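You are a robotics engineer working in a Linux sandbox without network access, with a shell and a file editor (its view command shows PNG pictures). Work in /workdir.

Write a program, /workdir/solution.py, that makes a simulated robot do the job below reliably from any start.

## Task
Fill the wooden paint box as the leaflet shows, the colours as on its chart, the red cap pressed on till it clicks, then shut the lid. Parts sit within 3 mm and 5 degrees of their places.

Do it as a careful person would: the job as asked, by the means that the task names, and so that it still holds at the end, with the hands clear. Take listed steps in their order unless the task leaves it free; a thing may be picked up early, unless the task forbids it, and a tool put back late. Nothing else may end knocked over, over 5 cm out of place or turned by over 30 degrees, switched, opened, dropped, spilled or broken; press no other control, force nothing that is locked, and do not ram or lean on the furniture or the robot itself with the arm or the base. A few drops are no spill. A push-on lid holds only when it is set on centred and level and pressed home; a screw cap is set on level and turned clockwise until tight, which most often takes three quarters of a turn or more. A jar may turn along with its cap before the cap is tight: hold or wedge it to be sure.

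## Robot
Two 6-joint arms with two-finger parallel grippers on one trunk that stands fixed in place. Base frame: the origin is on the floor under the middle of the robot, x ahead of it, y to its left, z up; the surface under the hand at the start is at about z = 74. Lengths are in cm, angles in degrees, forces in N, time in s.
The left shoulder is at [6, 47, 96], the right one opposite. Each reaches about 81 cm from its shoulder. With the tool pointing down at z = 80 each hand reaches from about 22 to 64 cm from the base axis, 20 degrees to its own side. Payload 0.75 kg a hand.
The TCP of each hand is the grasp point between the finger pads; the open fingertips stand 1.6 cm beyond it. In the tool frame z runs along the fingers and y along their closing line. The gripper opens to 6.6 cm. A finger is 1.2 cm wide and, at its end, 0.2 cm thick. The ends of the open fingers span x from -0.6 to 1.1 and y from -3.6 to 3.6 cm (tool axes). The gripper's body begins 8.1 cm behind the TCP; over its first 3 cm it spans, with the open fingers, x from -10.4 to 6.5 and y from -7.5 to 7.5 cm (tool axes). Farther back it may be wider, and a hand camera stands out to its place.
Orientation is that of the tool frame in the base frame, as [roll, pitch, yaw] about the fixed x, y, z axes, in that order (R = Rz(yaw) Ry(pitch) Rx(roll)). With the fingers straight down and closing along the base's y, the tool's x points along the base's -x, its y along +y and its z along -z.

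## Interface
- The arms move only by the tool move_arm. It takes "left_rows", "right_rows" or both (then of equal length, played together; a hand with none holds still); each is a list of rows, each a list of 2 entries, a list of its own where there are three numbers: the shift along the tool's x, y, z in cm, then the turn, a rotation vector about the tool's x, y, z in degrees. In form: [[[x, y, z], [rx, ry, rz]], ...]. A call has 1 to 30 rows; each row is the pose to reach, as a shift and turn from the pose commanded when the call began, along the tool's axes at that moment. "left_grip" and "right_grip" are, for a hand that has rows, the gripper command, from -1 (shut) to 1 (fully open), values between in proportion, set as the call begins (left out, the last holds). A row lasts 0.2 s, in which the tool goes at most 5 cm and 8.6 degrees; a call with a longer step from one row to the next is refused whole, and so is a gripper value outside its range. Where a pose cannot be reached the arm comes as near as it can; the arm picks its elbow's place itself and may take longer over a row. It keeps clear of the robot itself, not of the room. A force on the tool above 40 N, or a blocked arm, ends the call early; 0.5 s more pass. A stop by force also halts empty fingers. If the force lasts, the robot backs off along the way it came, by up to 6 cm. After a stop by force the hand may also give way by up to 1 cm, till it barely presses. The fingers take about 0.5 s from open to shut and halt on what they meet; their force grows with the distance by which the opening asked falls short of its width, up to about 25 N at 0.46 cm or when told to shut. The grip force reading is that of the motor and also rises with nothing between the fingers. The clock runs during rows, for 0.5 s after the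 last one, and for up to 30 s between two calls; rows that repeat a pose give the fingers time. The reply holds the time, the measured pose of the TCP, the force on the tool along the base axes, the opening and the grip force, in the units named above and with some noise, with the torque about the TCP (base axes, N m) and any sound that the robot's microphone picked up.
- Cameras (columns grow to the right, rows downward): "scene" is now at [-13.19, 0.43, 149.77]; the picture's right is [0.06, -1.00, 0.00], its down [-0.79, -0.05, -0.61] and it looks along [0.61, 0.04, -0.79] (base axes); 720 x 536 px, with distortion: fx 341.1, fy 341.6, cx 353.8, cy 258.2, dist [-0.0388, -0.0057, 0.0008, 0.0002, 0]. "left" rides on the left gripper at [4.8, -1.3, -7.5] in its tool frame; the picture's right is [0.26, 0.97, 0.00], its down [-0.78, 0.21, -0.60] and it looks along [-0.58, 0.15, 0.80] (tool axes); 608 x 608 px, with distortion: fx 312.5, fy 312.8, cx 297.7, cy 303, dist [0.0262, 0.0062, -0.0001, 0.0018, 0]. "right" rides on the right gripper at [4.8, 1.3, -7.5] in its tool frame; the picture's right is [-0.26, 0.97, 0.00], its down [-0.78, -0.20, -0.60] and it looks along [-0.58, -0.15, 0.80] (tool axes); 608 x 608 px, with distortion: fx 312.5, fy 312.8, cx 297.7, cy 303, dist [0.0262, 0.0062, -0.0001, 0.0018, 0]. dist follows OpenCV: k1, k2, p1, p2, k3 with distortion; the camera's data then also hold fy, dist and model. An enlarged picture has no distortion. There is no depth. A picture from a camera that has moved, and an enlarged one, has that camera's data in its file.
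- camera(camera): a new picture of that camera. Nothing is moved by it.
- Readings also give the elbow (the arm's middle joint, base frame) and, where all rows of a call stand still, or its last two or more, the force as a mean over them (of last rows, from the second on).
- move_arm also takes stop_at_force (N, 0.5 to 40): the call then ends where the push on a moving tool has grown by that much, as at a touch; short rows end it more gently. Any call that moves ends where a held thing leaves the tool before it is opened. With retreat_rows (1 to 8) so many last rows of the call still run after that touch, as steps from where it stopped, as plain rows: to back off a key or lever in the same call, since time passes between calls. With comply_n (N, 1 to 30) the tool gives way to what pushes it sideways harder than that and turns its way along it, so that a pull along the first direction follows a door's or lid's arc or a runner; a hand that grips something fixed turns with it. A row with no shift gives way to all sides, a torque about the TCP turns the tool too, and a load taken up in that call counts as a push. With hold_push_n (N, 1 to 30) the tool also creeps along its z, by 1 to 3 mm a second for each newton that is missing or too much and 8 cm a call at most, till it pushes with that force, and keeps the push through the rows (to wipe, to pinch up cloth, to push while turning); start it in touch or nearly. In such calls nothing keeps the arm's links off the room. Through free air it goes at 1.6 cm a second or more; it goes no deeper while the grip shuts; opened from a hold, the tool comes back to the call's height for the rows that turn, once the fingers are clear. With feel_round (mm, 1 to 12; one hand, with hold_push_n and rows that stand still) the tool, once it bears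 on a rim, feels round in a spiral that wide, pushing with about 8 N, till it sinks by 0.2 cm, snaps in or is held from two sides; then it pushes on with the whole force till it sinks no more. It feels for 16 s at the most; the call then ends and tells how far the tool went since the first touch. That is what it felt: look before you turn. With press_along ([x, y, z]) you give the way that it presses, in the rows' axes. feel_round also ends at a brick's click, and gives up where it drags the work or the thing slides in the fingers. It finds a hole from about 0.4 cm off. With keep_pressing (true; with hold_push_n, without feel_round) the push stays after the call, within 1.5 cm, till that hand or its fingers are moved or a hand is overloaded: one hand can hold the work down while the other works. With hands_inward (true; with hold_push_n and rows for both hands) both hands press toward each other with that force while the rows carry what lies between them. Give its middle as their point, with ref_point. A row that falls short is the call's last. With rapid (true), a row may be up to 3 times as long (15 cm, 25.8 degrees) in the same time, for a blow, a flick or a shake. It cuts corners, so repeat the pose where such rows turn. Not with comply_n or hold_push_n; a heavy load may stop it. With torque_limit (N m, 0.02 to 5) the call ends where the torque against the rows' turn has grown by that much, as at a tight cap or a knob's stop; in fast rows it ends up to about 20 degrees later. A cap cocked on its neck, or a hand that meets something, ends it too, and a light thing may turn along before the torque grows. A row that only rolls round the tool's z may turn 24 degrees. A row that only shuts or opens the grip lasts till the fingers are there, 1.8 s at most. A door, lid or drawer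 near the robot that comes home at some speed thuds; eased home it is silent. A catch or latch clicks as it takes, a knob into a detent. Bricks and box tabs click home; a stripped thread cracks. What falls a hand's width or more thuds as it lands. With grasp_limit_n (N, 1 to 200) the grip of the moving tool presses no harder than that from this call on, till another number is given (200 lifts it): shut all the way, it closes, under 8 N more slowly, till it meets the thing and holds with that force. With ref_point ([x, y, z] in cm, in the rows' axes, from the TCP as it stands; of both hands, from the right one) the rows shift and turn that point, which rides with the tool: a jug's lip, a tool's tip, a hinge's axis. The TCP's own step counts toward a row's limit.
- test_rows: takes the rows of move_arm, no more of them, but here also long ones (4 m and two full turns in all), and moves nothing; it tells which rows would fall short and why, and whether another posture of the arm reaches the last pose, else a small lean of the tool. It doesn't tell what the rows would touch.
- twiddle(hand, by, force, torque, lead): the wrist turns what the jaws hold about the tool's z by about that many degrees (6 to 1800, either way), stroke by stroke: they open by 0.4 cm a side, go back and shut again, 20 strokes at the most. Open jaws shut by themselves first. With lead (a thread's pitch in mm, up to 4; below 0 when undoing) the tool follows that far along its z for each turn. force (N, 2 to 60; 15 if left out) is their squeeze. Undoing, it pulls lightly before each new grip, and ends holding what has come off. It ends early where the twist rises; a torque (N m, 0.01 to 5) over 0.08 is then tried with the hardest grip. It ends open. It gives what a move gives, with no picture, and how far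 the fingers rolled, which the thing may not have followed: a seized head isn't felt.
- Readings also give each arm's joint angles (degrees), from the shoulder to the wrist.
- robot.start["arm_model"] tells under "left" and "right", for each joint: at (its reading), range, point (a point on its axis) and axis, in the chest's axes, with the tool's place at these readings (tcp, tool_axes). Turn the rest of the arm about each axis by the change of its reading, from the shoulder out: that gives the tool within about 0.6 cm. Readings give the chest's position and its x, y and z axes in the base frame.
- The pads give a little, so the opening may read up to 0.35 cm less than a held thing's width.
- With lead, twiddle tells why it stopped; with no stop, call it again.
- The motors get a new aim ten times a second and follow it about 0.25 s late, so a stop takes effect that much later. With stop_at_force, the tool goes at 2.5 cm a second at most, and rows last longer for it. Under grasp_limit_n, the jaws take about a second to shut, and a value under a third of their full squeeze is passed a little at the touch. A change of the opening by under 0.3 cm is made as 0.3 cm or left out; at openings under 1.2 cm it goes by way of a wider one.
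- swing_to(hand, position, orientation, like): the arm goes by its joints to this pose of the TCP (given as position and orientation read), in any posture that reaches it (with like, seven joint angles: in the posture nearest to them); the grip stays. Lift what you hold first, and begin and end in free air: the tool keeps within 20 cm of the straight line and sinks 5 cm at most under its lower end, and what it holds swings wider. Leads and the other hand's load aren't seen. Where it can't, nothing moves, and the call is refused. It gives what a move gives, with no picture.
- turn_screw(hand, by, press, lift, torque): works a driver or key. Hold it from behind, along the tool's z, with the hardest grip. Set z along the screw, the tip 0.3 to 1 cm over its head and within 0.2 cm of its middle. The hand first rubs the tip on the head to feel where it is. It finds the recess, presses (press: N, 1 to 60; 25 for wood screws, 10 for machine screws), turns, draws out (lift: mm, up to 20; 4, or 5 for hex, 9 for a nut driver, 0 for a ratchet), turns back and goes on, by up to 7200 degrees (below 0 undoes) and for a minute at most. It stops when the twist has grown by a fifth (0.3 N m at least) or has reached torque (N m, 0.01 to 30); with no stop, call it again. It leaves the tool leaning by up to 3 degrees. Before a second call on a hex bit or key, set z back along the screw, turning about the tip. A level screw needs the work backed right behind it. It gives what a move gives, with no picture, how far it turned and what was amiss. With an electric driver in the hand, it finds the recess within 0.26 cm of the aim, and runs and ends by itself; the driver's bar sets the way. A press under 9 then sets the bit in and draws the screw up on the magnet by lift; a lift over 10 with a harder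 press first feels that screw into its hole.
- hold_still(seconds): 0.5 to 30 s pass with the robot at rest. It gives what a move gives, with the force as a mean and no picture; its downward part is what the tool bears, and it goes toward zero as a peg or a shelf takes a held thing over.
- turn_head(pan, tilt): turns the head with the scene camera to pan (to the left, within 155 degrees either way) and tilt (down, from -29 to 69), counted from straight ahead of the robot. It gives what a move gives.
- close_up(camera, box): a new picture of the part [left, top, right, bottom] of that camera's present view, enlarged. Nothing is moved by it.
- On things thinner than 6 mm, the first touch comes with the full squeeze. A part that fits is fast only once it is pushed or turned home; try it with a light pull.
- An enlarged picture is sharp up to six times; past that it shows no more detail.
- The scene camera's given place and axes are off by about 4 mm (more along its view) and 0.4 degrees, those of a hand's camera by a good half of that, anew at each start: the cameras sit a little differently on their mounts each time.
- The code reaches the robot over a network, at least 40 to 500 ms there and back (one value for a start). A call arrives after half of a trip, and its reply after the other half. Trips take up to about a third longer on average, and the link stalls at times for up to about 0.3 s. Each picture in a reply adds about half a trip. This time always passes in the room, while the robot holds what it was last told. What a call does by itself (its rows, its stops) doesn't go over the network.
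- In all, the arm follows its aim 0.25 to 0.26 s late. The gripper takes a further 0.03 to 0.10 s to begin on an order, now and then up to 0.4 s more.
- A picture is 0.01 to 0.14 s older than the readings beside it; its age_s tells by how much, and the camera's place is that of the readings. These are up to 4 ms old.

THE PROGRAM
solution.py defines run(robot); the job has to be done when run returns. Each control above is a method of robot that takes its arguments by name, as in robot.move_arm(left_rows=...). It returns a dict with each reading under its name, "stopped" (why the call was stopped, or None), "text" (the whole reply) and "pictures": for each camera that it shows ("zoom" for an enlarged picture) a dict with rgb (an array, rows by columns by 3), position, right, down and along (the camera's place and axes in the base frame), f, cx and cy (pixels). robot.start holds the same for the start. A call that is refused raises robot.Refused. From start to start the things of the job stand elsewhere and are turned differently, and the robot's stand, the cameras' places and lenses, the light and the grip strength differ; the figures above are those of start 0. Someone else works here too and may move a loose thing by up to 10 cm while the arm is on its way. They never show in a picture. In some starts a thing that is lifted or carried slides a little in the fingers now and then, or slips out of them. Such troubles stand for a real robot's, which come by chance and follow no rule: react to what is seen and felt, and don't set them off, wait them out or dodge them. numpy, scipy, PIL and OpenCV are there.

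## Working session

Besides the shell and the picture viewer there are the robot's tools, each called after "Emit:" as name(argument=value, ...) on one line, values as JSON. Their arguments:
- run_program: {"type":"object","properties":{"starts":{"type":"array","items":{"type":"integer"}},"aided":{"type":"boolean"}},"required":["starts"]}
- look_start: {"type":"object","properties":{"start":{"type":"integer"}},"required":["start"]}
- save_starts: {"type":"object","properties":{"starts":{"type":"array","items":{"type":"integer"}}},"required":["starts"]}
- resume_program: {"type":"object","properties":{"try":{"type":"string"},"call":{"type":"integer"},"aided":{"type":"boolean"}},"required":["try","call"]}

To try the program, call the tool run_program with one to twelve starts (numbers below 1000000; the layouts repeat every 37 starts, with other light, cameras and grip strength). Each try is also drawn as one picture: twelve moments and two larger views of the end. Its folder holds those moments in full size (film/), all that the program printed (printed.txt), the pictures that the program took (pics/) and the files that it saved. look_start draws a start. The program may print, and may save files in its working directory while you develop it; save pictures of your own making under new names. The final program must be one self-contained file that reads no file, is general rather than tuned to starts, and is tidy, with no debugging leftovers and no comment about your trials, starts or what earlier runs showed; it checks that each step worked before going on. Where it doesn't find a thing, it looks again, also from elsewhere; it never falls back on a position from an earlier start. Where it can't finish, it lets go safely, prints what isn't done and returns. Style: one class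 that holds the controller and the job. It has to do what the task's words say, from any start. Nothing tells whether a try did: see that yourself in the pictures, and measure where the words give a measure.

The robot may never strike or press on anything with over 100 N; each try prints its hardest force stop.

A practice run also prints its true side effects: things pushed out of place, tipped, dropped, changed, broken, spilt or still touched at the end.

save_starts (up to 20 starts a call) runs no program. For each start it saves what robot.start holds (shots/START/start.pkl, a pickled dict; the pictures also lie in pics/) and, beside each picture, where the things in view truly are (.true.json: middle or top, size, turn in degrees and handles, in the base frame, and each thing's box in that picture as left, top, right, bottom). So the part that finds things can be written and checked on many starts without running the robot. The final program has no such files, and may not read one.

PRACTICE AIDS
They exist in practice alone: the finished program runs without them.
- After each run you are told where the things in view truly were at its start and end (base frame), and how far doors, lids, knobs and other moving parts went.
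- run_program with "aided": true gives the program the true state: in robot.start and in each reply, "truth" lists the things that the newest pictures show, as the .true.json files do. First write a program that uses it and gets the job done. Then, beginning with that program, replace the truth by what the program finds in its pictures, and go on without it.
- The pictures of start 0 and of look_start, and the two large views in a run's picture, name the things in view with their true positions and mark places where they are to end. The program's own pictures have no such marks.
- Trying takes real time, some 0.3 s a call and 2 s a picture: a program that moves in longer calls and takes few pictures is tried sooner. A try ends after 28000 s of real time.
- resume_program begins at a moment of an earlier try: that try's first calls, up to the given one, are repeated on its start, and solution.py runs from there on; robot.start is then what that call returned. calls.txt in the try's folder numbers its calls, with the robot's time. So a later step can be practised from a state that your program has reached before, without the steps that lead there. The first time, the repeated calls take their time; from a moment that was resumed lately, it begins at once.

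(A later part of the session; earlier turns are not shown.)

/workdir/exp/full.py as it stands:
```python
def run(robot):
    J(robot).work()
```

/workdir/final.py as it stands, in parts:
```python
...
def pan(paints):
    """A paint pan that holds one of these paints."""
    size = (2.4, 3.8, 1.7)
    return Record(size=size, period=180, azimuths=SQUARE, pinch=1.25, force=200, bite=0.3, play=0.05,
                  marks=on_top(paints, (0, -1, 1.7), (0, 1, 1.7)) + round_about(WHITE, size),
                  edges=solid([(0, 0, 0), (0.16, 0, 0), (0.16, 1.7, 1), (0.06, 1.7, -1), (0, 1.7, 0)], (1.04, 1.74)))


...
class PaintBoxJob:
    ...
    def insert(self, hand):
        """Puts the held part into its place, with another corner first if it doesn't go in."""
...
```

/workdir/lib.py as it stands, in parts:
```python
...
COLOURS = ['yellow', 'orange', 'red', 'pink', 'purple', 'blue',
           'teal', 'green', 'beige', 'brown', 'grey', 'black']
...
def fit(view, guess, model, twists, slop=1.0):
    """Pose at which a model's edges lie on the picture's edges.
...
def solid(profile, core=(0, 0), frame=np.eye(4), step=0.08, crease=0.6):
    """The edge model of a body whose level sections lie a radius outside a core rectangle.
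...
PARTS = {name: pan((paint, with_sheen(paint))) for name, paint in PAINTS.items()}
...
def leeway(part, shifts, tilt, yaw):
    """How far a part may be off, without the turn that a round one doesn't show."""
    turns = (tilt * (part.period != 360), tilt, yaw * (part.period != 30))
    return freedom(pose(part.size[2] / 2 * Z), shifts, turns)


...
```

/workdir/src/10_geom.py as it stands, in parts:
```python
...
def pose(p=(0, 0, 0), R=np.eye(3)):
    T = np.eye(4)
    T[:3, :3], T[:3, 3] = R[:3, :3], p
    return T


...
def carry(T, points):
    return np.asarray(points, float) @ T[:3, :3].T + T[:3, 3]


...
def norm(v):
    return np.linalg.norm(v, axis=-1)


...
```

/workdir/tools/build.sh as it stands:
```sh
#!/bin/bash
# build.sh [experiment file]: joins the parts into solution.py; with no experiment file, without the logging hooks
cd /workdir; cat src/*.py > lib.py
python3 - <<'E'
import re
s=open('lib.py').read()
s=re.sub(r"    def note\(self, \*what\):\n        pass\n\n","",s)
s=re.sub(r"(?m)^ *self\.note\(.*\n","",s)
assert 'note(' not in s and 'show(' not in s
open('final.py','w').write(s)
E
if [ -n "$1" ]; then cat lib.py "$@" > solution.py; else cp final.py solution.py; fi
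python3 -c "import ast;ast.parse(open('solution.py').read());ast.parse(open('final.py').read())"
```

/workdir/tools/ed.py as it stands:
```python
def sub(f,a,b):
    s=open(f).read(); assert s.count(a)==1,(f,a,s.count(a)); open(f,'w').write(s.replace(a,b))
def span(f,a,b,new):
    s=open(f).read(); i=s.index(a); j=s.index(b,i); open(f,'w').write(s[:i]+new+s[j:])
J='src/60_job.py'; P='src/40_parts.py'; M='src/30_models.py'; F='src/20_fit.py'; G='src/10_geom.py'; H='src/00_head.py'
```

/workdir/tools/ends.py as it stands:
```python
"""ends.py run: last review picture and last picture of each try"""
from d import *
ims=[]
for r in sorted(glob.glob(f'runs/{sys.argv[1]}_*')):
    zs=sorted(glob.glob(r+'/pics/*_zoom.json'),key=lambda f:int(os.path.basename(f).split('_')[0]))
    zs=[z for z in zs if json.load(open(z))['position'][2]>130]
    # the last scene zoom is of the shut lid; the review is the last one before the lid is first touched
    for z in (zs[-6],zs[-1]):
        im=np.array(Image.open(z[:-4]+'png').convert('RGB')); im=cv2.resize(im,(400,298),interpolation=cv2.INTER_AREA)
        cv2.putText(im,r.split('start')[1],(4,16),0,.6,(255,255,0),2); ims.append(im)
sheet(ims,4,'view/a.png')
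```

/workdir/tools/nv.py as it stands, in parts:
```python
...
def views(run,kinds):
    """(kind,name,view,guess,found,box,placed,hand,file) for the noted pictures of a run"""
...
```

View /workdir/view/a.png

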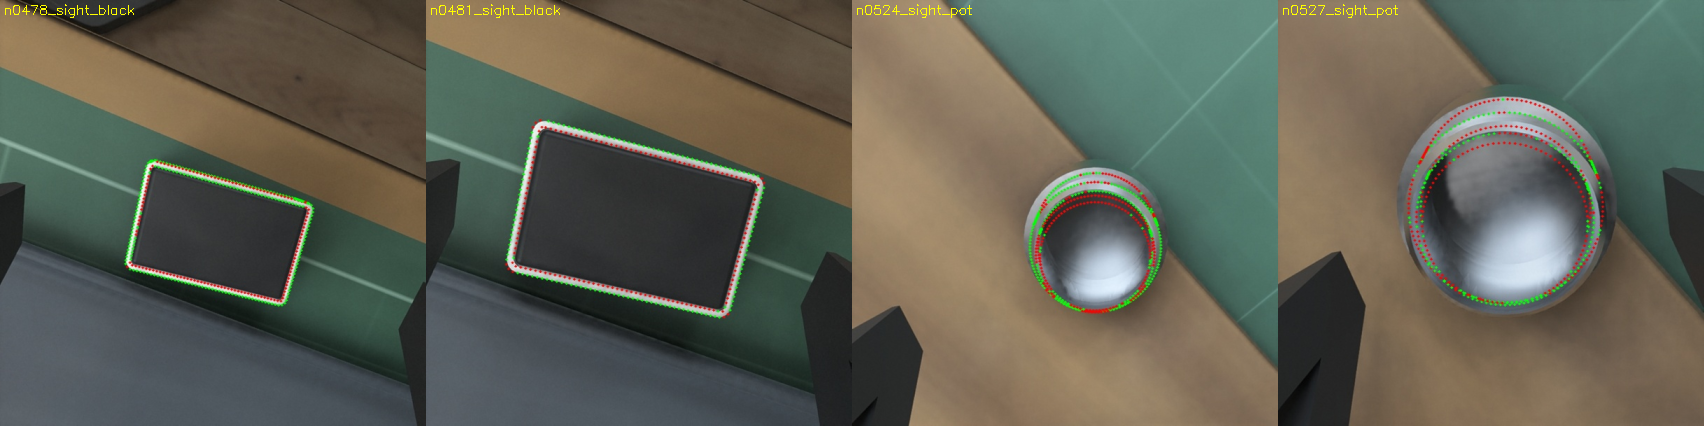

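```bash
cd /workdir && cat tools/d.py tools/nv.py tools/edge.py
```

```text
import sys; sys.path[:0]=['/workdir','/workdir/tools']
from u import load, save, json, pickle, Image
from lib import *
import time, glob, os
def V(f): return view_of(load(f))
def draw(view,res,im=None,sc=1):
    if im is None: im=cv2.resize(view.image,None,fx=sc,fy=sc,interpolation=cv2.INTER_CUBIC).clip(0,255).astype(np.uint8)
    if hasattr(res,'edges'):
        uv=pixels(view,carry(res.pose,res.edges[:,:3]))
        for p,h in zip(uv,res.hit): cv2.circle(im,tuple(int(a) for a in np.rint(((p+.5)*sc-.5)*8)),8,(0,255,0) if h else (255,0,0),-1,cv2.LINE_AA,3)
    return im
def sheet(ims,n,f='view/a.png',sc=1):
    if sc!=1: ims=[cv2.resize(a,None,fx=sc,fy=sc,interpolation=cv2.INTER_AREA) for a in ims]
    H=max(a.shape[0] for a in ims);W=max(a.shape[1] for a in ims); n=min(n,len(ims))
    o=np.zeros((-(-len(ims)//n)*H,n*W,3),np.uint8)
    for i,a in enumerate(ims): o[i//n*H:i//n*H+a.shape[0],i%n*W:i%n*W+a.shape[1]]=np.clip(a,0,255)
    save(f,o)
def show(T): return f"{T[:3,3]} rot {rotvec(T)}"
def HV(run,n,hand,st,opening=6.6):
    v=V(glob.glob(f'runs/{run}/pics/{n:03d}_*.png')[0][:-4]); arm=st['arms'][hand]
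    v.angles=backward(hand,v.pose@inv(arm.camera)); v.tool=true_pose(hand,arm.errors,v.angles); v.pose=v.tool@arm.mount@arm.camera
    v.hidden=mask_of(v,finger_shapes(v.tool,opening)); return v
import lib; lib.show=show
from d import *
def notes(run):
    f=open(f'runs/{run}/notes.pkl','rb'); out=[]
    while True:
        try: out.append(pickle.load(f))
        except EOFError: return out
def views(run,kinds):
    """(kind,name,view,guess,found,box,placed,hand,file) for the noted pictures of a run"""
    pics={}
    for f in glob.glob(f'runs/{run}/pics/*.json'):
        d=json.load(open(f)); pics.setdefault((round(d['f'],1),round(d['cx'],1),round(d['cy'],1)),[]).append((f[:-5],d))
    for kind,name,v,guess,found,box,placed,op in notes(run):
        if kind not in kinds: continue
        c=pics.get((round(v['focal'][0],1),round(v['centre'][0],1),round(v['centre'][1],1)))
        if not c: continue
        hand='scene'
        if 'tool' in v: hand='left' if (inv(v['tool'])@v['pose'])[1,3]<0 else 'right'
        f=min(c,key=lambda x:norm(np.array(x[1]['position'])-v['pose'][:3,3]))[0]
        view=V(f); vars(view).update(v)
        if hand!='scene': view.hidden=mask_of(view,finger_shapes(v['tool'],op[hand]))
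        yield kind,name,view,guess,found,box,placed,hand,f
from nv import *
from disc import casts
from multiprocessing import Pool
class R: start=pickle.load(open('shots/8/start.pkl','rb'))
class K(PaintBoxJob):
    def note(s,k,*a):
        if k=='edge': s.e=a[1]
        if k=='snug': s.s=a[1][:20]
def one(run):
    j=K(R()); c=casts(run); out=[]
    for kind,name,view,guess,found,box,placed,hand,f in views(run,('seated',)):
        if name!='pad': continue
        view.cast=c.get(hand,np.ones(3)); j.box=box
        ok=j.sits(view,name,.4); out.append(f'{hand[0]} {int(ok)} {j.s[5:9]}/{j.e[6:]}')
    print(run,*out,sep=' | ',flush=True)
if __name__=='__main__':
    cv2.setNumThreads(1)
    with Pool(2) as p: p.map(one,[r for r in sorted(os.listdir('runs')) if r[:3] in sys.argv[1:] and r!='041_start1022'],1)
```

```bash
cd /workdir && cat > tools/rim.py <<'E'
from nv import *
from multiprocessing import Pool
import collections
W=(0.10,0.115,0.13,0.145)
MODELS=[solid([(0, 0, 0), (0.16, 0, 0), (0.16, 1.7, 1), (0.16-w, 1.7, -1), (0, 1.7, 0)], (1.04, 1.74)) for w in W]
def one(run):
    out=[]
    for i,(kind,name,view,guess,found,box,placed,hand,f) in enumerate(views(run,('sight','load'))):
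        if name not in COLOURS: continue
        r=[fit(view,found,m,leeway(PARTS[name],.08,2,1)) for m in MODELS]
        if r[0].met<.4: continue
        eye=view.pose[:3,3]; d=[norm(carry(x.pose,1.7*Z)-eye) for x in r]
        out.append((run,kind,name,[x.met for x in r],np.array(d)-d[0]))
    return out
if __name__=='__main__':
    cv2.setNumThreads(1)
    with Pool(2) as p: res=sum(p.map(one,[r for r in sorted(os.listdir('runs')) if r[:3] in sys.argv[1:]],1),[])
    np.set_printoptions(precision=2,suppress=True)
    for k in (0,2):
        g=collections.defaultdict(list)
        for r in res: g[r[k]].append(r[3])
        for n,v in g.items(): print(n,len(v),np.mean(v,0),np.min(v,0))
    print(np.mean([r[4] for r in res],0))
E
cd /workdir && time PYTHONPATH=tools OMP_NUM_THREADS=1 python3 tools/rim.py 044 043
```

```text
Traceback (most recent call last):
  File "/workdir/tools/rim.py", line 1, in <module>
    from nv import *
  File "/workdir/tools/nv.py", line 1, in <module>
    from d import *
  File "/workdir/tools/d.py", line 2, in <module>
    from u import load, save, json, pickle, Image
  File "/workdir/tools/u.py", line 1, in <module>
    import json, numpy as np, cv2, pickle
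ModuleNotFoundError: No module named 'cv2'

real	0m0.075s
user	0m0.051s
sys	0m0.024s
```

```bash
cd /workdir && echo $PYTHONPATH; time OMP_NUM_THREADS=1 python3 tools/rim.py 044 043
```

```text
043_start1011 44 [0.73 0.78 0.76 0.66] [0.55 0.64 0.49 0.49]
043_start1012 47 [0.8  0.82 0.74 0.63] [0.65 0.63 0.55 0.46]
043_start1013 39 [0.76 0.79 0.73 0.65] [0.58 0.54 0.56 0.5 ]
043_start1015 43 [0.79 0.82 0.75 0.64] [0.59 0.6  0.59 0.48]
043_start1018 42 [0.82 0.82 0.75 0.65] [0.68 0.65 0.59 0.47]
043_start1022 43 [0.82 0.76 0.72 0.67] [0.59 0.56 0.58 0.5 ]
044_start1019 44 [0.77 0.79 0.74 0.65] [0.58 0.62 0.58 0.49]
044_start1020 38 [0.74 0.81 0.76 0.66] [0.59 0.62 0.53 0.48]
044_start1021 47 [0.76 0.8  0.77 0.66] [0.5  0.61 0.55 0.51]
044_start1023 48 [0.77 0.81 0.73 0.64] [0.58 0.66 0.51 0.53]
044_start1024 49 [0.75 0.81 0.77 0.66] [0.49 0.62 0.6  0.5 ]
044_start1025 39 [0.79 0.79 0.73 0.64] [0.58 0.64 0.49 0.51]
044_start1026 40 [0.76 0.81 0.77 0.66] [0.56 0.67 0.59 0.52]
044_start1027 46 [0.78 0.79 0.73 0.65] [0.56 0.58 0.53 0.53]
yellow 43 [0.86 0.76 0.7  0.65] [0.76 0.62 0.56 0.53]
orange 52 [0.78 0.78 0.71 0.63] [0.56 0.59 0.51 0.46]
red 44 [0.73 0.84 0.79 0.62] [0.59 0.54 0.57 0.48]
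pink 42 [0.84 0.74 0.7  0.66] [0.59 0.61 0.55 0.5 ]
purple 52 [0.76 0.83 0.76 0.62] [0.56 0.57 0.53 0.48]
blue 65 [0.78 0.82 0.76 0.64] [0.61 0.56 0.49 0.49]
teal 52 [0.77 0.79 0.74 0.67] [0.5  0.62 0.49 0.5 ]
green 56 [0.7 0.8 0.8 0.7] [0.54 0.62 0.68 0.51]
beige 56 [0.84 0.79 0.68 0.66] [0.68 0.66 0.53 0.55]
brown 54 [0.72 0.81 0.78 0.68] [0.58 0.59 0.62 0.5 ]
grey 45 [0.81 0.83 0.72 0.64] [0.66 0.69 0.58 0.47]
black 48 [0.73 0.82 0.8  0.64] [0.49 0.64 0.62 0.5 ]
[ 0.   -0.04 -0.07 -0.08]
real	1m20.355s
user	2m33.523s
sys	0m0.558s
```

```bash
cd /workdir && python3 - <<'E'
import sys; sys.path.insert(0,'tools')
from ed import *
sub(P,"(0.06, 1.7, -1)","(0.05, 1.7, -1)")
for f in (G,P):
    s=open(f).read().rstrip('\n')+'\n\n\n'; open(f,'w').write(s)
E
tools/build.sh exp/common.py exp/full.py; python3 - <<'E'
import re
s=open('/workdir/final.py').read()
print(len(s.split('\n')), [s[m.start()-60:m.end()+30] for m in re.finditer(r'\n\n\n\n',s)], [s[m.start()-40:m.end()+30] for m in re.finditer(r'[^\n]\n\n?(def|class) ',s)])
E
```

```text
2035 [] []
```

Emit:
run_program(starts=[1028,1029,1030,1031,1032,1033,1034,1036])

```text
start 1028: the program ran to its end; ended at 1302 s after 704 calls; force stops 0; side effects: none; picture: runs/045_start1028/film.png
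truly, at the start (base frame, cm): wooden paint box middle [56.0, 4.3, 74.8], turned 116.0 degrees; yellow paint pan middle [42.1, 26.2, 75.2], turned -92.0 degrees; orange paint pan middle [62.8, 32.0, 75.2], turned -90.0 degrees; red paint pan middle [55.9, 26.2, 75.2], turned -88.0 degrees; pink paint pan middle [41.1, 44.4, 74.8], turned 147.0 degrees; purple paint pan middle [55.9, 37.8, 75.2], turned -95.0 degrees; blue paint pan middle [62.8, 37.8, 75.2], turned -86.0 degrees; teal paint pan middle [49.0, 32.0, 75.2], turned -88.0 degrees; green paint pan middle [49.0, 26.2, 75.2], turned -90.0 degrees; beige paint pan middle [62.8, 26.2, 75.2], turned -86.0 degrees; brown paint pan middle [45.8, 39.0, 75.2], turned 81.0 degrees; grey paint pan middle [42.0, 31.9, 75.2], turned 149.0 degrees; black paint pan middle [52.1, 44.5, 74.8], turned -158.0 degrees; mixing dish middle [42.2, -28.1, 75.6], turned 47.0 degrees; lifting pad middle [56.5, -33.6, 75.7], turned -159.0 degrees; water pot middle [40.1, -19.4, 75.8], turned -120.0 degrees
truly, at the end (base frame, cm): wooden paint box middle [43.4, 1.3, 74.8], turned -93.0 degrees; yellow paint pan middle [48.5, 12.4, 75.7], turned 87.0 degrees; orange paint pan middle [48.4, 9.5, 75.7], turned 87.0 degrees; red paint pan middle [48.2, 6.5, 75.7], turned -94.0 degrees; pink paint pan middle [48.0, 3.7, 75.7], turned -94.0 degrees; purple paint pan middle [47.8, 0.7, 75.7], turned -93.0 degrees; blue paint pan middle [47.7, -2.1, 75.7], turned -94.0 degrees; teal paint pan middle [43.3, 12.7, 75.7], turned -93.0 degrees; green paint pan middle [43.0, 9.8, 75.7], turned -93.0 degrees; beige paint pan middle [42.9, 6.9, 75.7], turned -94.0 degrees; brown paint pan middle [42.7, 4.0, 75.7], turned -93.0 degrees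; grey paint pan middle [42.5, 1.1, 75.7], turned -93.0 degrees; black paint pan middle [42.4, -1.8, 75.7], turned -93.0 degrees; mixing dish middle [47.3, -8.1, 75.7], turned -93.0 degrees
The paint box is filled and shut.

start 1029: the program ran to its end; ended at 1093 s after 720 calls; force stops 0; side effects: none; picture: runs/045_start1029/film.png
truly, at the start (base frame, cm): wooden paint box middle [56.7, 5.9, 74.8], turned 0.0 degrees; yellow paint pan middle [37.5, 29.3, 75.2], turned -91.0 degrees; orange paint pan middle [37.4, 40.4, 75.2], turned 50.0 degrees; red paint pan middle [51.3, 29.5, 75.2], turned -87.0 degrees; pink paint pan middle [37.4, 35.1, 75.2], turned -92.0 degrees; purple paint pan middle [57.0, 40.8, 75.2], turned -156.0 degrees; blue paint pan middle [49.4, 49.0, 74.8], turned -86.0 degrees; teal paint pan middle [44.3, 35.2, 75.2], turned -87.0 degrees; green paint pan middle [44.4, 29.4, 75.2], turned -89.0 degrees; beige paint pan middle [58.2, 29.6, 75.2], turned -85.0 degrees; brown paint pan middle [44.2, 41.0, 75.2], turned -88.0 degrees; grey paint pan middle [51.2, 35.3, 75.2], turned -82.0 degrees; black paint pan middle [43.7, 49.3, 74.8], turned -21.0 degrees; mixing dish middle [44.2, -17.2, 75.6], turned 84.0 degrees; lifting pad middle [39.5, -25.8, 75.7], turned 129.0 degrees; water pot middle [32.6, -13.8, 75.8], turned 112.0 degrees
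truly, at the end (base frame, cm): wooden paint box middle [38.6, 6.5, 74.8], turned -95.0 degrees; yellow paint pan middle [43.9, 17.4, 75.7], turned 85.0 degrees; orange paint pan middle [43.6, 14.5, 75.7], turned -95.0 degrees; red paint pan middle [43.4, 11.6, 75.7], turned -95.0 degrees; pink paint pan middle [43.1, 8.8, 75.7], turned 85.0 degrees; purple paint pan middle [42.9, 5.9, 75.7], turned 85.0 degrees; blue paint pan middle [42.6, 3.0, 75.7], turned 85.0 degrees; teal paint pan middle [38.6, 17.8, 75.7], turned 85.0 degrees; green paint pan middle [38.4, 14.9, 75.7], turned 85.0 degrees; beige paint pan middle [38.1, 12.1, 75.7], turned -95.0 degrees; brown paint pan middle [37.9, 9.2, 75.7], turned 85.0 degrees; grey paint pan middle [37.6, 6.3, 75.7], turned -95.0 degrees; black paint pan middle [37.3, 3.4, 75.7], turned 85.0 degrees; mixing dish middle [42.1, -2.9, 75.7], turned -95.0 degrees; red sieve middle [58.5, -58.5, 75.5], turned -69.0 degrees; drying tray middle [47.8, 35.2, 74.4], turned -89.0 degrees
The paint box is filled and shut.

start 1030: the program ran to its end; ended at 1400 s after 764 calls; force stops 0; side effects: none; picture: runs/045_start1030/film.png
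truly, at the start (base frame, cm): wooden paint box middle [47.9, 5.2, 74.8], turned -169.0 degrees; yellow paint pan middle [32.1, 26.2, 75.2], turned -92.0 degrees; orange paint pan middle [55.6, 43.3, 74.8], turned -88.0 degrees; red paint pan middle [45.9, 26.2, 75.2], turned -88.0 degrees; pink paint pan middle [45.2, 39.2, 75.2], turned -92.0 degrees; purple paint pan middle [44.6, 44.3, 74.8], turned 64.0 degrees; blue paint pan middle [51.2, 37.7, 75.2], turned 94.0 degrees; teal paint pan middle [39.0, 32.0, 75.2], turned -88.0 degrees; green paint pan middle [39.0, 26.2, 75.2], turned -90.0 degrees; beige paint pan middle [52.8, 26.2, 75.2], turned -86.0 degrees; brown paint pan middle [35.2, 39.5, 75.2], turned 130.0 degrees; grey paint pan middle [45.7, 35.4, 75.2], turned -91.0 degrees; black paint pan middle [33.6, 32.3, 75.2], turned 100.0 degrees; mixing dish middle [43.5, -21.7, 75.6], turned 42.0 degrees; lifting pad middle [37.6, -31.2, 75.7], turned -120.0 degrees; water pot middle [32.0, -26.1, 75.8], turned 1.0 degrees
truly, at the end (base frame, cm): wooden paint box middle [38.7, 3.7, 74.8], turned -96.0 degrees; yellow paint pan middle [44.3, 14.4, 75.7], turned 84.0 degrees; orange paint pan middle [44.0, 11.5, 75.7], turned 84.0 degrees; red paint pan middle [43.7, 8.6, 75.7], turned -96.0 degrees; pink paint pan middle [43.3, 5.8, 75.7], turned 84.0 degrees; purple paint pan middle [43.0, 2.9, 75.7], turned 84.0 degrees; blue paint pan middle [42.8, 0.0, 75.7], turned 84.0 degrees; teal paint pan middle [39.1, 15.0, 75.7], turned 84.0 degrees; green paint pan middle [38.7, 12.1, 75.7], turned 84.0 degrees; beige paint pan middle [38.5, 9.2, 75.7], turned -96.0 degrees; brown paint pan middle [38.1, 6.4, 75.7], turned -96.0 degrees; grey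 paint pan middle [37.9, 3.5, 75.7], turned 84.0 degrees; black paint pan middle [37.5, 0.6, 75.7], turned -96.0 degrees; mixing dish middle [42.1, -5.9, 75.7], turned -96.0 degrees; blue sieve middle [53.5, -52.7, 75.5], turned -120.0 degrees; red sieve middle [53.5, -63.5, 75.5], turned -69.0 degrees
Trying again: the black is not where it was.
The paint box is filled and shut.

start 1031: the program ran to its end; ended at 2061 s after 1068 calls; force stops 0; side effects: none; picture: runs/045_start1031/film.png
truly, at the start (base frame, cm): wooden paint box middle [53.2, -7.1, 74.8], turned 178.0 degrees; yellow paint pan middle [42.2, 16.2, 75.2], turned -92.0 degrees; orange paint pan middle [62.8, 22.0, 75.2], turned -90.0 degrees; red paint pan middle [56.0, 16.2, 75.2], turned -88.0 degrees; pink paint pan middle [56.9, 34.4, 74.8], turned 180.0 degrees; purple paint pan middle [55.9, 27.8, 75.2], turned -95.0 degrees; blue paint pan middle [64.2, 33.9, 74.8], turned -96.0 degrees; teal paint pan middle [50.0, 21.4, 75.2], turned -73.0 degrees; green paint pan middle [49.1, 16.2, 75.2], turned -90.0 degrees; beige paint pan middle [62.9, 16.2, 75.2], turned -86.0 degrees; brown paint pan middle [43.7, 23.3, 75.2], turned -71.0 degrees; grey paint pan middle [55.9, 22.0, 75.2], turned -83.0 degrees; black paint pan middle [45.1, 34.5, 74.8], turned -45.0 degrees; mixing dish middle [49.8, -36.0, 75.6], turned -49.0 degrees; lifting pad middle [55.8, -45.8, 75.3], turned 122.0 degrees; water pot middle [38.8, -29.4, 75.8], turned -179.0 degrees
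truly, at the end (base frame, cm): wooden paint box middle [43.8, -5.5, 74.8], turned -95.0 degrees; yellow paint pan middle [49.2, 5.4, 75.7], turned -96.0 degrees; orange paint pan middle [48.9, 2.5, 75.7], turned -96.0 degrees; red paint pan middle [48.7, -0.4, 75.7], turned -95.0 degrees; pink paint pan middle [48.4, -3.3, 75.7], turned 85.0 degrees; purple paint pan middle [48.2, -6.2, 75.7], turned -95.0 degrees; blue paint pan middle [47.9, -9.1, 75.7], turned -95.0 degrees; teal paint pan middle [44.0, 5.9, 75.7], turned -95.0 degrees; green paint pan middle [43.6, 2.9, 75.7], turned -96.0 degrees; brown paint pan middle [43.1, -2.8, 75.7], turned 85.0 degrees; grey paint pan middle [42.9, -5.7, 75.7], turned -95.0 degrees; black paint pan middle [42.6, -8.6, 75.7], turned 85.0 degrees; sundries board middle [52.8, -33.8, 74.8], turned -91.0 degrees
Trying again: the green seems hard to get at.
Trying again: no hold was found for the green.
Trying again: no hold was found for the green.
Trying again: no hold was found for the green.
Trying again: no hold was found for the green.
Trying again: no hold was found for the green.
Trying again: no hold was found for the green.
Trying again: no hold was found for the green.
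Left for now: the green could not be put in.
Trying again: the pad seems hard to get at.
The paint box is filled and shut.

start 1032: the program ran to its end; ended at 1248 s after 790 calls; force stops 0; side effects: none; picture: runs/045_start1032/film.png
truly, at the start (base frame, cm): wooden paint box middle [58.3, -1.0, 74.8], turned 111.0 degrees; yellow paint pan middle [45.2, 20.5, 75.2], turned -91.0 degrees; orange paint pan middle [63.4, 26.8, 75.2], turned -180.0 degrees; red paint pan middle [59.0, 20.7, 75.2], turned -87.0 degrees; pink paint pan middle [44.4, 31.6, 75.2], turned -41.0 degrees; purple paint pan middle [58.8, 32.3, 75.2], turned -94.0 degrees; blue paint pan middle [65.7, 32.3, 75.2], turned -85.0 degrees; teal paint pan middle [50.7, 32.6, 75.2], turned -67.0 degrees; green paint pan middle [52.1, 20.6, 75.2], turned -89.0 degrees; beige paint pan middle [65.9, 20.7, 75.2], turned -85.0 degrees; brown paint pan middle [43.2, 39.3, 74.8], turned -86.0 degrees; grey paint pan middle [58.9, 26.5, 75.2], turned -83.0 degrees; black paint pan middle [51.4, 39.3, 74.8], turned 166.0 degrees; mixing dish middle [55.0, -25.0, 75.6], turned -90.0 degrees; lifting pad middle [57.0, -39.9, 75.5], turned 166.0 degrees; water pot middle [60.4, -31.8, 75.8], turned -101.0 degrees
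truly, at the end (base frame, cm): wooden paint box middle [47.7, 1.0, 74.8], turned -109.0 degrees; teal paint pan middle [50.5, 12.0, 75.7], turned -109.0 degrees; green paint pan middle [49.5, 9.2, 75.7], turned -110.0 degrees; beige paint pan middle [48.6, 6.5, 75.7], turned -110.0 degrees; brown paint pan middle [47.6, 3.7, 75.7], turned 71.0 degrees; grey paint pan middle [46.7, 1.0, 75.7], turned -109.0 degrees; black paint pan middle [45.8, -1.8, 75.7], turned -109.0 degrees; lifting pad middle [43.2, -9.3, 75.8], turned -109.0 degrees; travel brush middle [43.9, 6.9, 75.5], turned 161.0 degrees; gum vial middle [39.5, -5.7, 75.8], turned 161.0 degrees; water pot cap middle [44.6, -5.3, 76.7], turned -87.0 degrees
Trying again: the green is not where it was.
Trying again: the brush seems hard to get at.
The paint box is filled and shut.

start 1033: the program ran to its end; ended at 1239 s after 862 calls; force stops 0; side effects: none; picture: runs/045_start1033/film.png
truly, at the start (base frame, cm): wooden paint box middle [37.9, -10.7, 74.8], turned -91.0 degrees; yellow paint pan middle [29.0, 10.0, 75.2], turned -95.0 degrees; orange paint pan middle [42.0, 29.4, 74.8], turned -35.0 degrees; red paint pan middle [42.8, 9.3, 75.2], turned -91.0 degrees; pink paint pan middle [29.3, 15.8, 75.2], turned -96.0 degrees; purple paint pan middle [43.4, 20.8, 75.2], turned -98.0 degrees; blue paint pan middle [50.3, 20.5, 75.2], turned -89.0 degrees; teal paint pan middle [38.2, 15.0, 75.2], turned -145.0 degrees; green paint pan middle [35.9, 9.6, 75.2], turned -93.0 degrees; beige paint pan middle [49.7, 8.9, 75.2], turned -89.0 degrees; brown paint pan middle [34.9, 21.8, 75.2], turned 175.0 degrees; grey paint pan middle [49.3, 29.1, 74.8], turned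 -79.0 degrees; black paint pan middle [28.6, 23.1, 75.2], turned -162.0 degrees; mixing dish middle [46.0, -50.7, 75.3], turned -173.0 degrees; lifting pad middle [43.9, -44.6, 75.7], turned 130.0 degrees; water pot middle [28.2, -50.1, 75.5], turned 78.0 degrees
truly, at the end (base frame, cm): wooden paint box middle [39.1, -8.8, 74.8], turned -96.0 degrees; yellow paint pan middle [44.7, 2.0, 75.7], turned 84.0 degrees; orange paint pan middle [44.4, -0.9, 75.7], turned 84.0 degrees; red paint pan middle [44.0, -3.8, 75.7], turned -96.0 degrees; pink paint pan middle [43.7, -6.7, 75.7], turned 84.0 degrees; purple paint pan middle [43.4, -9.6, 75.7], turned -96.0 degrees; blue paint pan middle [43.1, -12.4, 75.7], turned -96.0 degrees; teal paint pan middle [39.4, 2.6, 75.7], turned -96.0 degrees; green paint pan middle [39.1, -0.3, 75.7], turned -96.0 degrees; brown paint pan middle [38.4, -6.1, 75.7], turned -96.0 degrees; black paint pan middle [37.9, -11.9, 75.7], turned -96.0 degrees; sundries board middle [42.1, -38.9, 74.8], turned -89.0 degrees; blue sieve middle [53.5, -67.7, 75.5], turned -120.0 degrees; red sieve middle [53.5, -78.5, 75.5], turned -69.0 degrees
The paint box is filled and shut.

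start 1034: the program ran to its end; ended at 1145 s after 740 calls; force stops 0; side effects: none; picture: runs/045_start1034/film.png
truly, at the start (base frame, cm): wooden paint box middle [45.5, 5.7, 74.8], turned 8.0 degrees; yellow paint pan middle [32.2, 26.2, 75.2], turned -92.0 degrees; orange paint pan middle [52.9, 32.0, 75.2], turned -90.0 degrees; red paint pan middle [46.0, 26.2, 75.2], turned -88.0 degrees; pink paint pan middle [31.3, 33.3, 75.2], turned 101.0 degrees; purple paint pan middle [45.9, 37.8, 75.2], turned -95.0 degrees; blue paint pan middle [54.2, 37.5, 75.2], turned 150.0 degrees; teal paint pan middle [46.7, 44.2, 74.8], turned 102.0 degrees; green paint pan middle [39.1, 26.2, 75.2], turned -90.0 degrees; beige paint pan middle [52.9, 26.2, 75.2], turned -86.0 degrees; brown paint pan middle [39.1, 35.1, 75.2], turned 107.0 degrees; grey paint pan middle [46.0, 32.0, 75.2], turned -83.0 degrees; black paint pan middle [32.1, 37.8, 75.2], turned -94.0 degrees; mixing dish middle [49.8, -27.6, 75.6], turned 29.0 degrees; lifting pad middle [36.8, -21.1, 75.7], turned 115.0 degrees; water pot middle [49.8, -37.5, 75.0], turned 26.0 degrees
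truly, at the end (base frame, cm): wooden paint box middle [38.4, 2.9, 74.8], turned -95.0 degrees; yellow paint pan middle [43.8, 13.7, 75.7], turned 85.0 degrees; orange paint pan middle [43.6, 10.8, 75.7], turned -95.0 degrees; red paint pan middle [43.3, 7.9, 75.7], turned -95.0 degrees; pink paint pan middle [43.0, 5.1, 75.7], turned -95.0 degrees; purple paint pan middle [42.7, 2.2, 75.7], turned 85.0 degrees; blue paint pan middle [42.4, -0.7, 75.7], turned 85.0 degrees; teal paint pan middle [38.5, 14.2, 75.7], turned -95.0 degrees; green paint pan middle [38.3, 11.3, 75.7], turned -95.0 degrees; beige paint pan middle [38.0, 8.5, 75.7], turned 85.0 degrees; brown paint pan middle [37.7, 5.6, 75.7], turned -95.0 degrees; grey paint pan middle [37.5, 2.7, 75.7], turned 84.0 degrees; black paint pan middle [37.2, -0.2, 75.7], turned 84.0 degrees; mixing dish middle [41.9, -6.5, 75.7], turned 84.0 degrees; water pot cap middle [36.9, -4.0, 76.7], turned 41.0 degrees; blue sieve middle [53.5, -52.7, 75.5], turned -120.0 degrees
Trying again: the beige is not where it was.
The paint box is filled and shut.

start 1036: the program ran to its end; ended at 1079 s after 690 calls; force stops 0; side effects: none; picture: runs/045_start1036/film.png
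truly, at the start (base frame, cm): wooden paint box middle [46.6, -0.9, 74.8], turned 51.0 degrees; yellow paint pan middle [32.2, 21.2, 75.2], turned -92.0 degrees; orange paint pan middle [51.0, 32.7, 75.2], turned 168.0 degrees; red paint pan middle [46.0, 21.2, 75.2], turned -88.0 degrees; pink paint pan middle [32.2, 27.0, 75.2], turned -93.0 degrees; purple paint pan middle [37.1, 39.0, 74.8], turned 2.0 degrees; blue paint pan middle [51.2, 39.4, 74.8], turned 0.0 degrees; teal paint pan middle [37.9, 31.7, 75.2], turned 64.0 degrees; green paint pan middle [39.1, 21.2, 75.2], turned -90.0 degrees; beige paint pan middle [52.9, 21.2, 75.2], turned -86.0 degrees; brown paint pan middle [27.7, 38.7, 74.8], turned -70.0 degrees; grey paint pan middle [43.8, 28.1, 75.2], turned -12.0 degrees; black paint pan middle [32.5, 31.5, 75.2], turned 4.0 degrees; mixing dish middle [50.8, -44.7, 74.8], turned -78.0 degrees; lifting pad middle [27.7, -38.9, 75.5], turned -62.0 degrees; water pot middle [46.6, -35.7, 75.8], turned -25.0 degrees
truly, at the end (base frame, cm): wooden paint box middle [38.7, 2.5, 74.8], turned -94.0 degrees; yellow paint pan middle [43.9, 13.5, 75.7], turned 86.0 degrees; orange paint pan middle [43.7, 10.6, 75.7], turned 86.0 degrees; red paint pan middle [43.5, 7.7, 75.7], turned -94.0 degrees; pink paint pan middle [43.3, 4.8, 75.7], turned 86.0 degrees; purple paint pan middle [43.1, 1.9, 75.7], turned 86.0 degrees; blue paint pan middle [42.9, -1.0, 75.7], turned 86.0 degrees; teal paint pan middle [38.6, 13.9, 75.7], turned -94.0 degrees; green paint pan middle [38.4, 11.0, 75.7], turned -94.0 degrees; beige paint pan middle [38.2, 8.1, 75.7], turned -94.0 degrees; brown paint pan middle [38.0, 5.2, 75.7], turned 86.0 degrees; grey paint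 pan middle [37.8, 2.3, 75.7], turned 86.0 degrees; black paint pan middle [37.6, -0.5, 75.7], turned 86.0 degrees; mixing dish middle [42.5, -6.8, 75.7], turned -94.0 degrees; water pot cap middle [37.5, -4.3, 76.7], turned -37.0 degrees; blue sieve middle [53.5, -57.7, 75.5], turned -120.0 degrees
Trying again: the green is not where it was.
The paint box is filled and shut.
```

```bash
cd /workdir && python3 tools/ends.py 045 && for r in runs/045_*; do echo == $r; grep -E "STOP|SOUND|TEXT" $r/log.txt | cut -c1-170; done; grep -E "green|got" runs/045_start1031/log.txt | grep -vE "over|settled|pushed|sunk" | cut -c1-150 | head -40; grep -B4 -A4 "ERR pad" runs/045_start1031/log.txt | cut -c1-150;  grep -B4 -A4 "ERR brush" runs/045_start1032/log.txt | cut -c1-150
```

```text
== runs/045_start1028
1073.0 #586 SOUND heard: snap
== runs/045_start1029
 888.5 #598 SOUND heard: snap
== runs/045_start1030
1175.0 #644 SOUND heard: snap
== runs/045_start1031
1851.6 #950 SOUND heard: snap
== runs/045_start1032
 186.0 #96 STOP move_arm stopped in row 2 (left hand): the held thing left the tool; the commanded pose is now the measured one
 186.0 #96 TEXT stopped in row 2 (left hand): the held thing left the tool; the commanded pose is now the measured one
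1040.8 #665 SOUND heard: snap
== runs/045_start1033
1071.3 #754 SOUND heard: snap
== runs/045_start1034
 970.8 #631 SOUND heard: snap
== runs/045_start1036
 897.6 #582 SOUND heard: snap
 259.2 #111 got box [44.42 -8.72 75.7 ] [ -0.   -0.  -95.8] [44.   -8.18 75.7 ] [ -0.  -0. -95.]
 835.5 #473 ERR green the green seems hard to get at
 907.8 #496 got box [43.64 -3.07 75.7 ] [  -0.    -0.  -104.2] [44.   -3.76 75.7 ] [  -0.   -0. -110.]
 942.5 #515 got box [43.66 -3.38 75.7 ] [  -0.    -0.  -106.2] [44.   -3.76 75.7 ] [  -0.   -0. -110.]
 942.5 #515 PLAN green left az 0 lean -45 cost inf stage None
 942.5 #515 ERR green no hold was found for the green
1006.9 #534 got box [44.31 -8.38 75.7 ] [ -0.  -0. -96.] [44.   -8.18 75.7 ] [ -0.  -0. -95.]
1006.9 #534 PLAN green left az 0 lean -45 cost inf stage None
1006.9 #534 ERR green no hold was found for the green
1074.0 #557 got box [44.27 -5.59 75.7 ] [ -0.   -0.  -96.2] [44.   -5.51 75.7 ] [ -0.  -0. -95.]
1074.0 #557 PLAN green left az 0 lean -45 cost inf stage None
1074.0 #557 ERR green no hold was found for the green
1140.5 #577 got box [43.73 -7.84 75.7 ] [ -0.   -0.  -94.6] [44.   -8.18 75.7 ] [ -0.  -0. -95.]
1140.5 #577 PLAN green left az 0 lean -45 cost inf stage None
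1140.5 #577 ERR green no hold was found for the green
1208.3 #599 got box [43.5 -3.4 75.7] [  -0.    -0.  -107.6] [44.   -3.76 75.7 ] [  -0.   -0. -110.]
1208.3 #599 PLAN green left az 0 lean -45 cost inf stage None
1208.3 #599 ERR green no hold was found for the green
1273.7 #619 got box [44.27 -8.62 75.7 ] [ -0.   -0.  -95.4] [44.   -8.18 75.7 ] [ -0.  -0. -95.]
1273.7 #619 PLAN green left az 0 lean -45 cost inf stage None
1273.7 #619 ERR green no hold was found for the green
1337.9 #638 got box [44.   -5.62 75.7 ] [ -0.   -0.  -95.6] [44.   -5.51 75.7 ] [ -0.  -0. -95.]
1337.9 #638 PLAN green left az 0 lean -45 cost inf stage None
1337.9 #638 ERR green no hold was found for the green
1749.3 #891 PLAN green left az 0 lean -7 cost 2.0 stage None
1761.2 #894 sight green [-0.16 -0.02 -0.18] [-0.   0.7  0.1] met 0.90 n 344 disc 0.06 
1763.9 #897 sight green [-0.01 -0.02 -0.02] [0.1 0.1 0. ] met 0.76 n 291 disc 0.10 
1766.9 #899 grip green [ 0.04 -0.03 -0.1 ] [0.2 0.1 0. ]
1773.7 #904 load green [ 0.13 -0.02  0.17] [-0.3 -0.2 -0. ] met 0.81 n 253 disc 0.12 tilt 11
1789.9 #916 seat green (-1, -1) corner [-0.19 -0.16 -0.89] rot [ 0.1  0.5 -0.2] F [-11.0, 12.3, 7.4] w 3.7 q [ 47.  56.  54.   3.  67. 129.] trim [ 0.
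1797.7 #922 seated green [ 0.02 -0.04 -0.03] [-0.   0.1 -0.4] met 0.86 n 269 disc 0.06 
1797.7 #922 snug green snug 0.86 loose 0.86 discord 0.06 [ 0.02 -0.04 -0.03] [-0.   0.1 -0.4]
1803.7 #925 seated green [ 0.07 -0.03 -0.01] [ 0.1 -0.  -0.2] met 0.83 n 261 disc 0.10 
1803.7 #925 snug green snug 0.83 loose 0.83 discord 0.09 [ 0.07 -0.03 -0.01] [ 0.1 -0.  -0.2]
1962.9 #1027 seated green [0.07 0.02 0.  ] [ 0.1 -0.  -0. ] met 0.91 n 285 disc 0.12 
1962.9 #1027 snug green snug 0.91 loose 0.91 discord 0.13 [0.07 0.02 0.  ] [ 0.1 -0.  -0. ]
1592.0 #798 seat pot (1, 1) corner [ 0.18  0.12 -0.57] rot [ 0.2 -0.3  0.7] F [-7.1, -6.8, 4.5] w 3.05 q [ 42.  40.  87.   6.  47. 133.] trim [ 0.13  
1599.2 #804 box box [-0.13 -0.08 -0.  ] [ 0.  -0.  -0.1] met 0.91 n 688  
1599.2 #804 seated pot [0.05 0.03 0.01] [0.1 0.1 0. ] met 0.67 n 285 disc 0.10 
1599.2 #804 snug pot snug 0.67 loose 0.67 discord 0.10 [0.05 0.03 0.01] [0.1 0.1 0. ]
1599.2 #804 ERR pad the pad seems hard to get at
1605.1 #807 merit pad 0.39 [38.36  6.43 75.48] tilt 0 | 0.36 [44.29  2.57 75.46] tilt 0 | 0.26 [40.73  6.2  75.42] tilt 0 |
1605.1 #815 merit pad 0.56 [ 55.36 -45.49  75.45] tilt 0 | 0.48 [53.62 42.19 75.37] tilt 9 | 0.46 [63.27 42.16 75.48] tilt 12 |
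1618.9 #818 merit pad 0.20 [39.35  6.7  75.45] tilt 0 | 0.16 [40.64  4.75 75.43] tilt 0 |
1618.9 #818 merit pad 0.43 [43.58  2.61 75.49] tilt 34 | 0.35 [43.56  2.39 75.35] tilt 15 | 0.26 [40.85  4.78 75.85] tilt 87 |
1080.0 #692 seat vial (1, 1) corner [ 0.27  0.05 -0.54] rot [ 0.3 -0.1  0.5] F [-8.8, -10.5, 11.6] w 1.67 q [ 49.  44.  80.   5.  50. 153.] trim [ 0. 
1091.6 #703 box box [-0.05 -0.08  0.11] [ 0.   0.  -0.1] met 0.78 n 271  
1091.6 #703 seated vial [-0.11 -0.02  0.05] [0.  0.4 0.2] met 0.82 n 302 disc 0.06 
1091.6 #703 snug vial snug 0.82 loose 0.82 discord 0.06 [-0.11 -0.02  0.05] [0.  0.4 0.2]
1091.6 #703 ERR brush the brush seems hard to get at
1099.2 #707 PLAN brush right az 180 lean -22 cost 10.0 stage None
1108.7 #710 sight brush [-0.12 -0.23  0.9 ] [-0.1  6.5  1.5] met 0.85 n 196 disc 0.09 tilt 30
1108.7 #710 PLAN brush right az 180 lean -22 cost 10.4 stage None
1112.0 #713 sight brush [ 0.01  0.01 -0.  ] [-0.  -0.2 -0.1] met 0.87 n 206 disc 0.11 tilt 24
```

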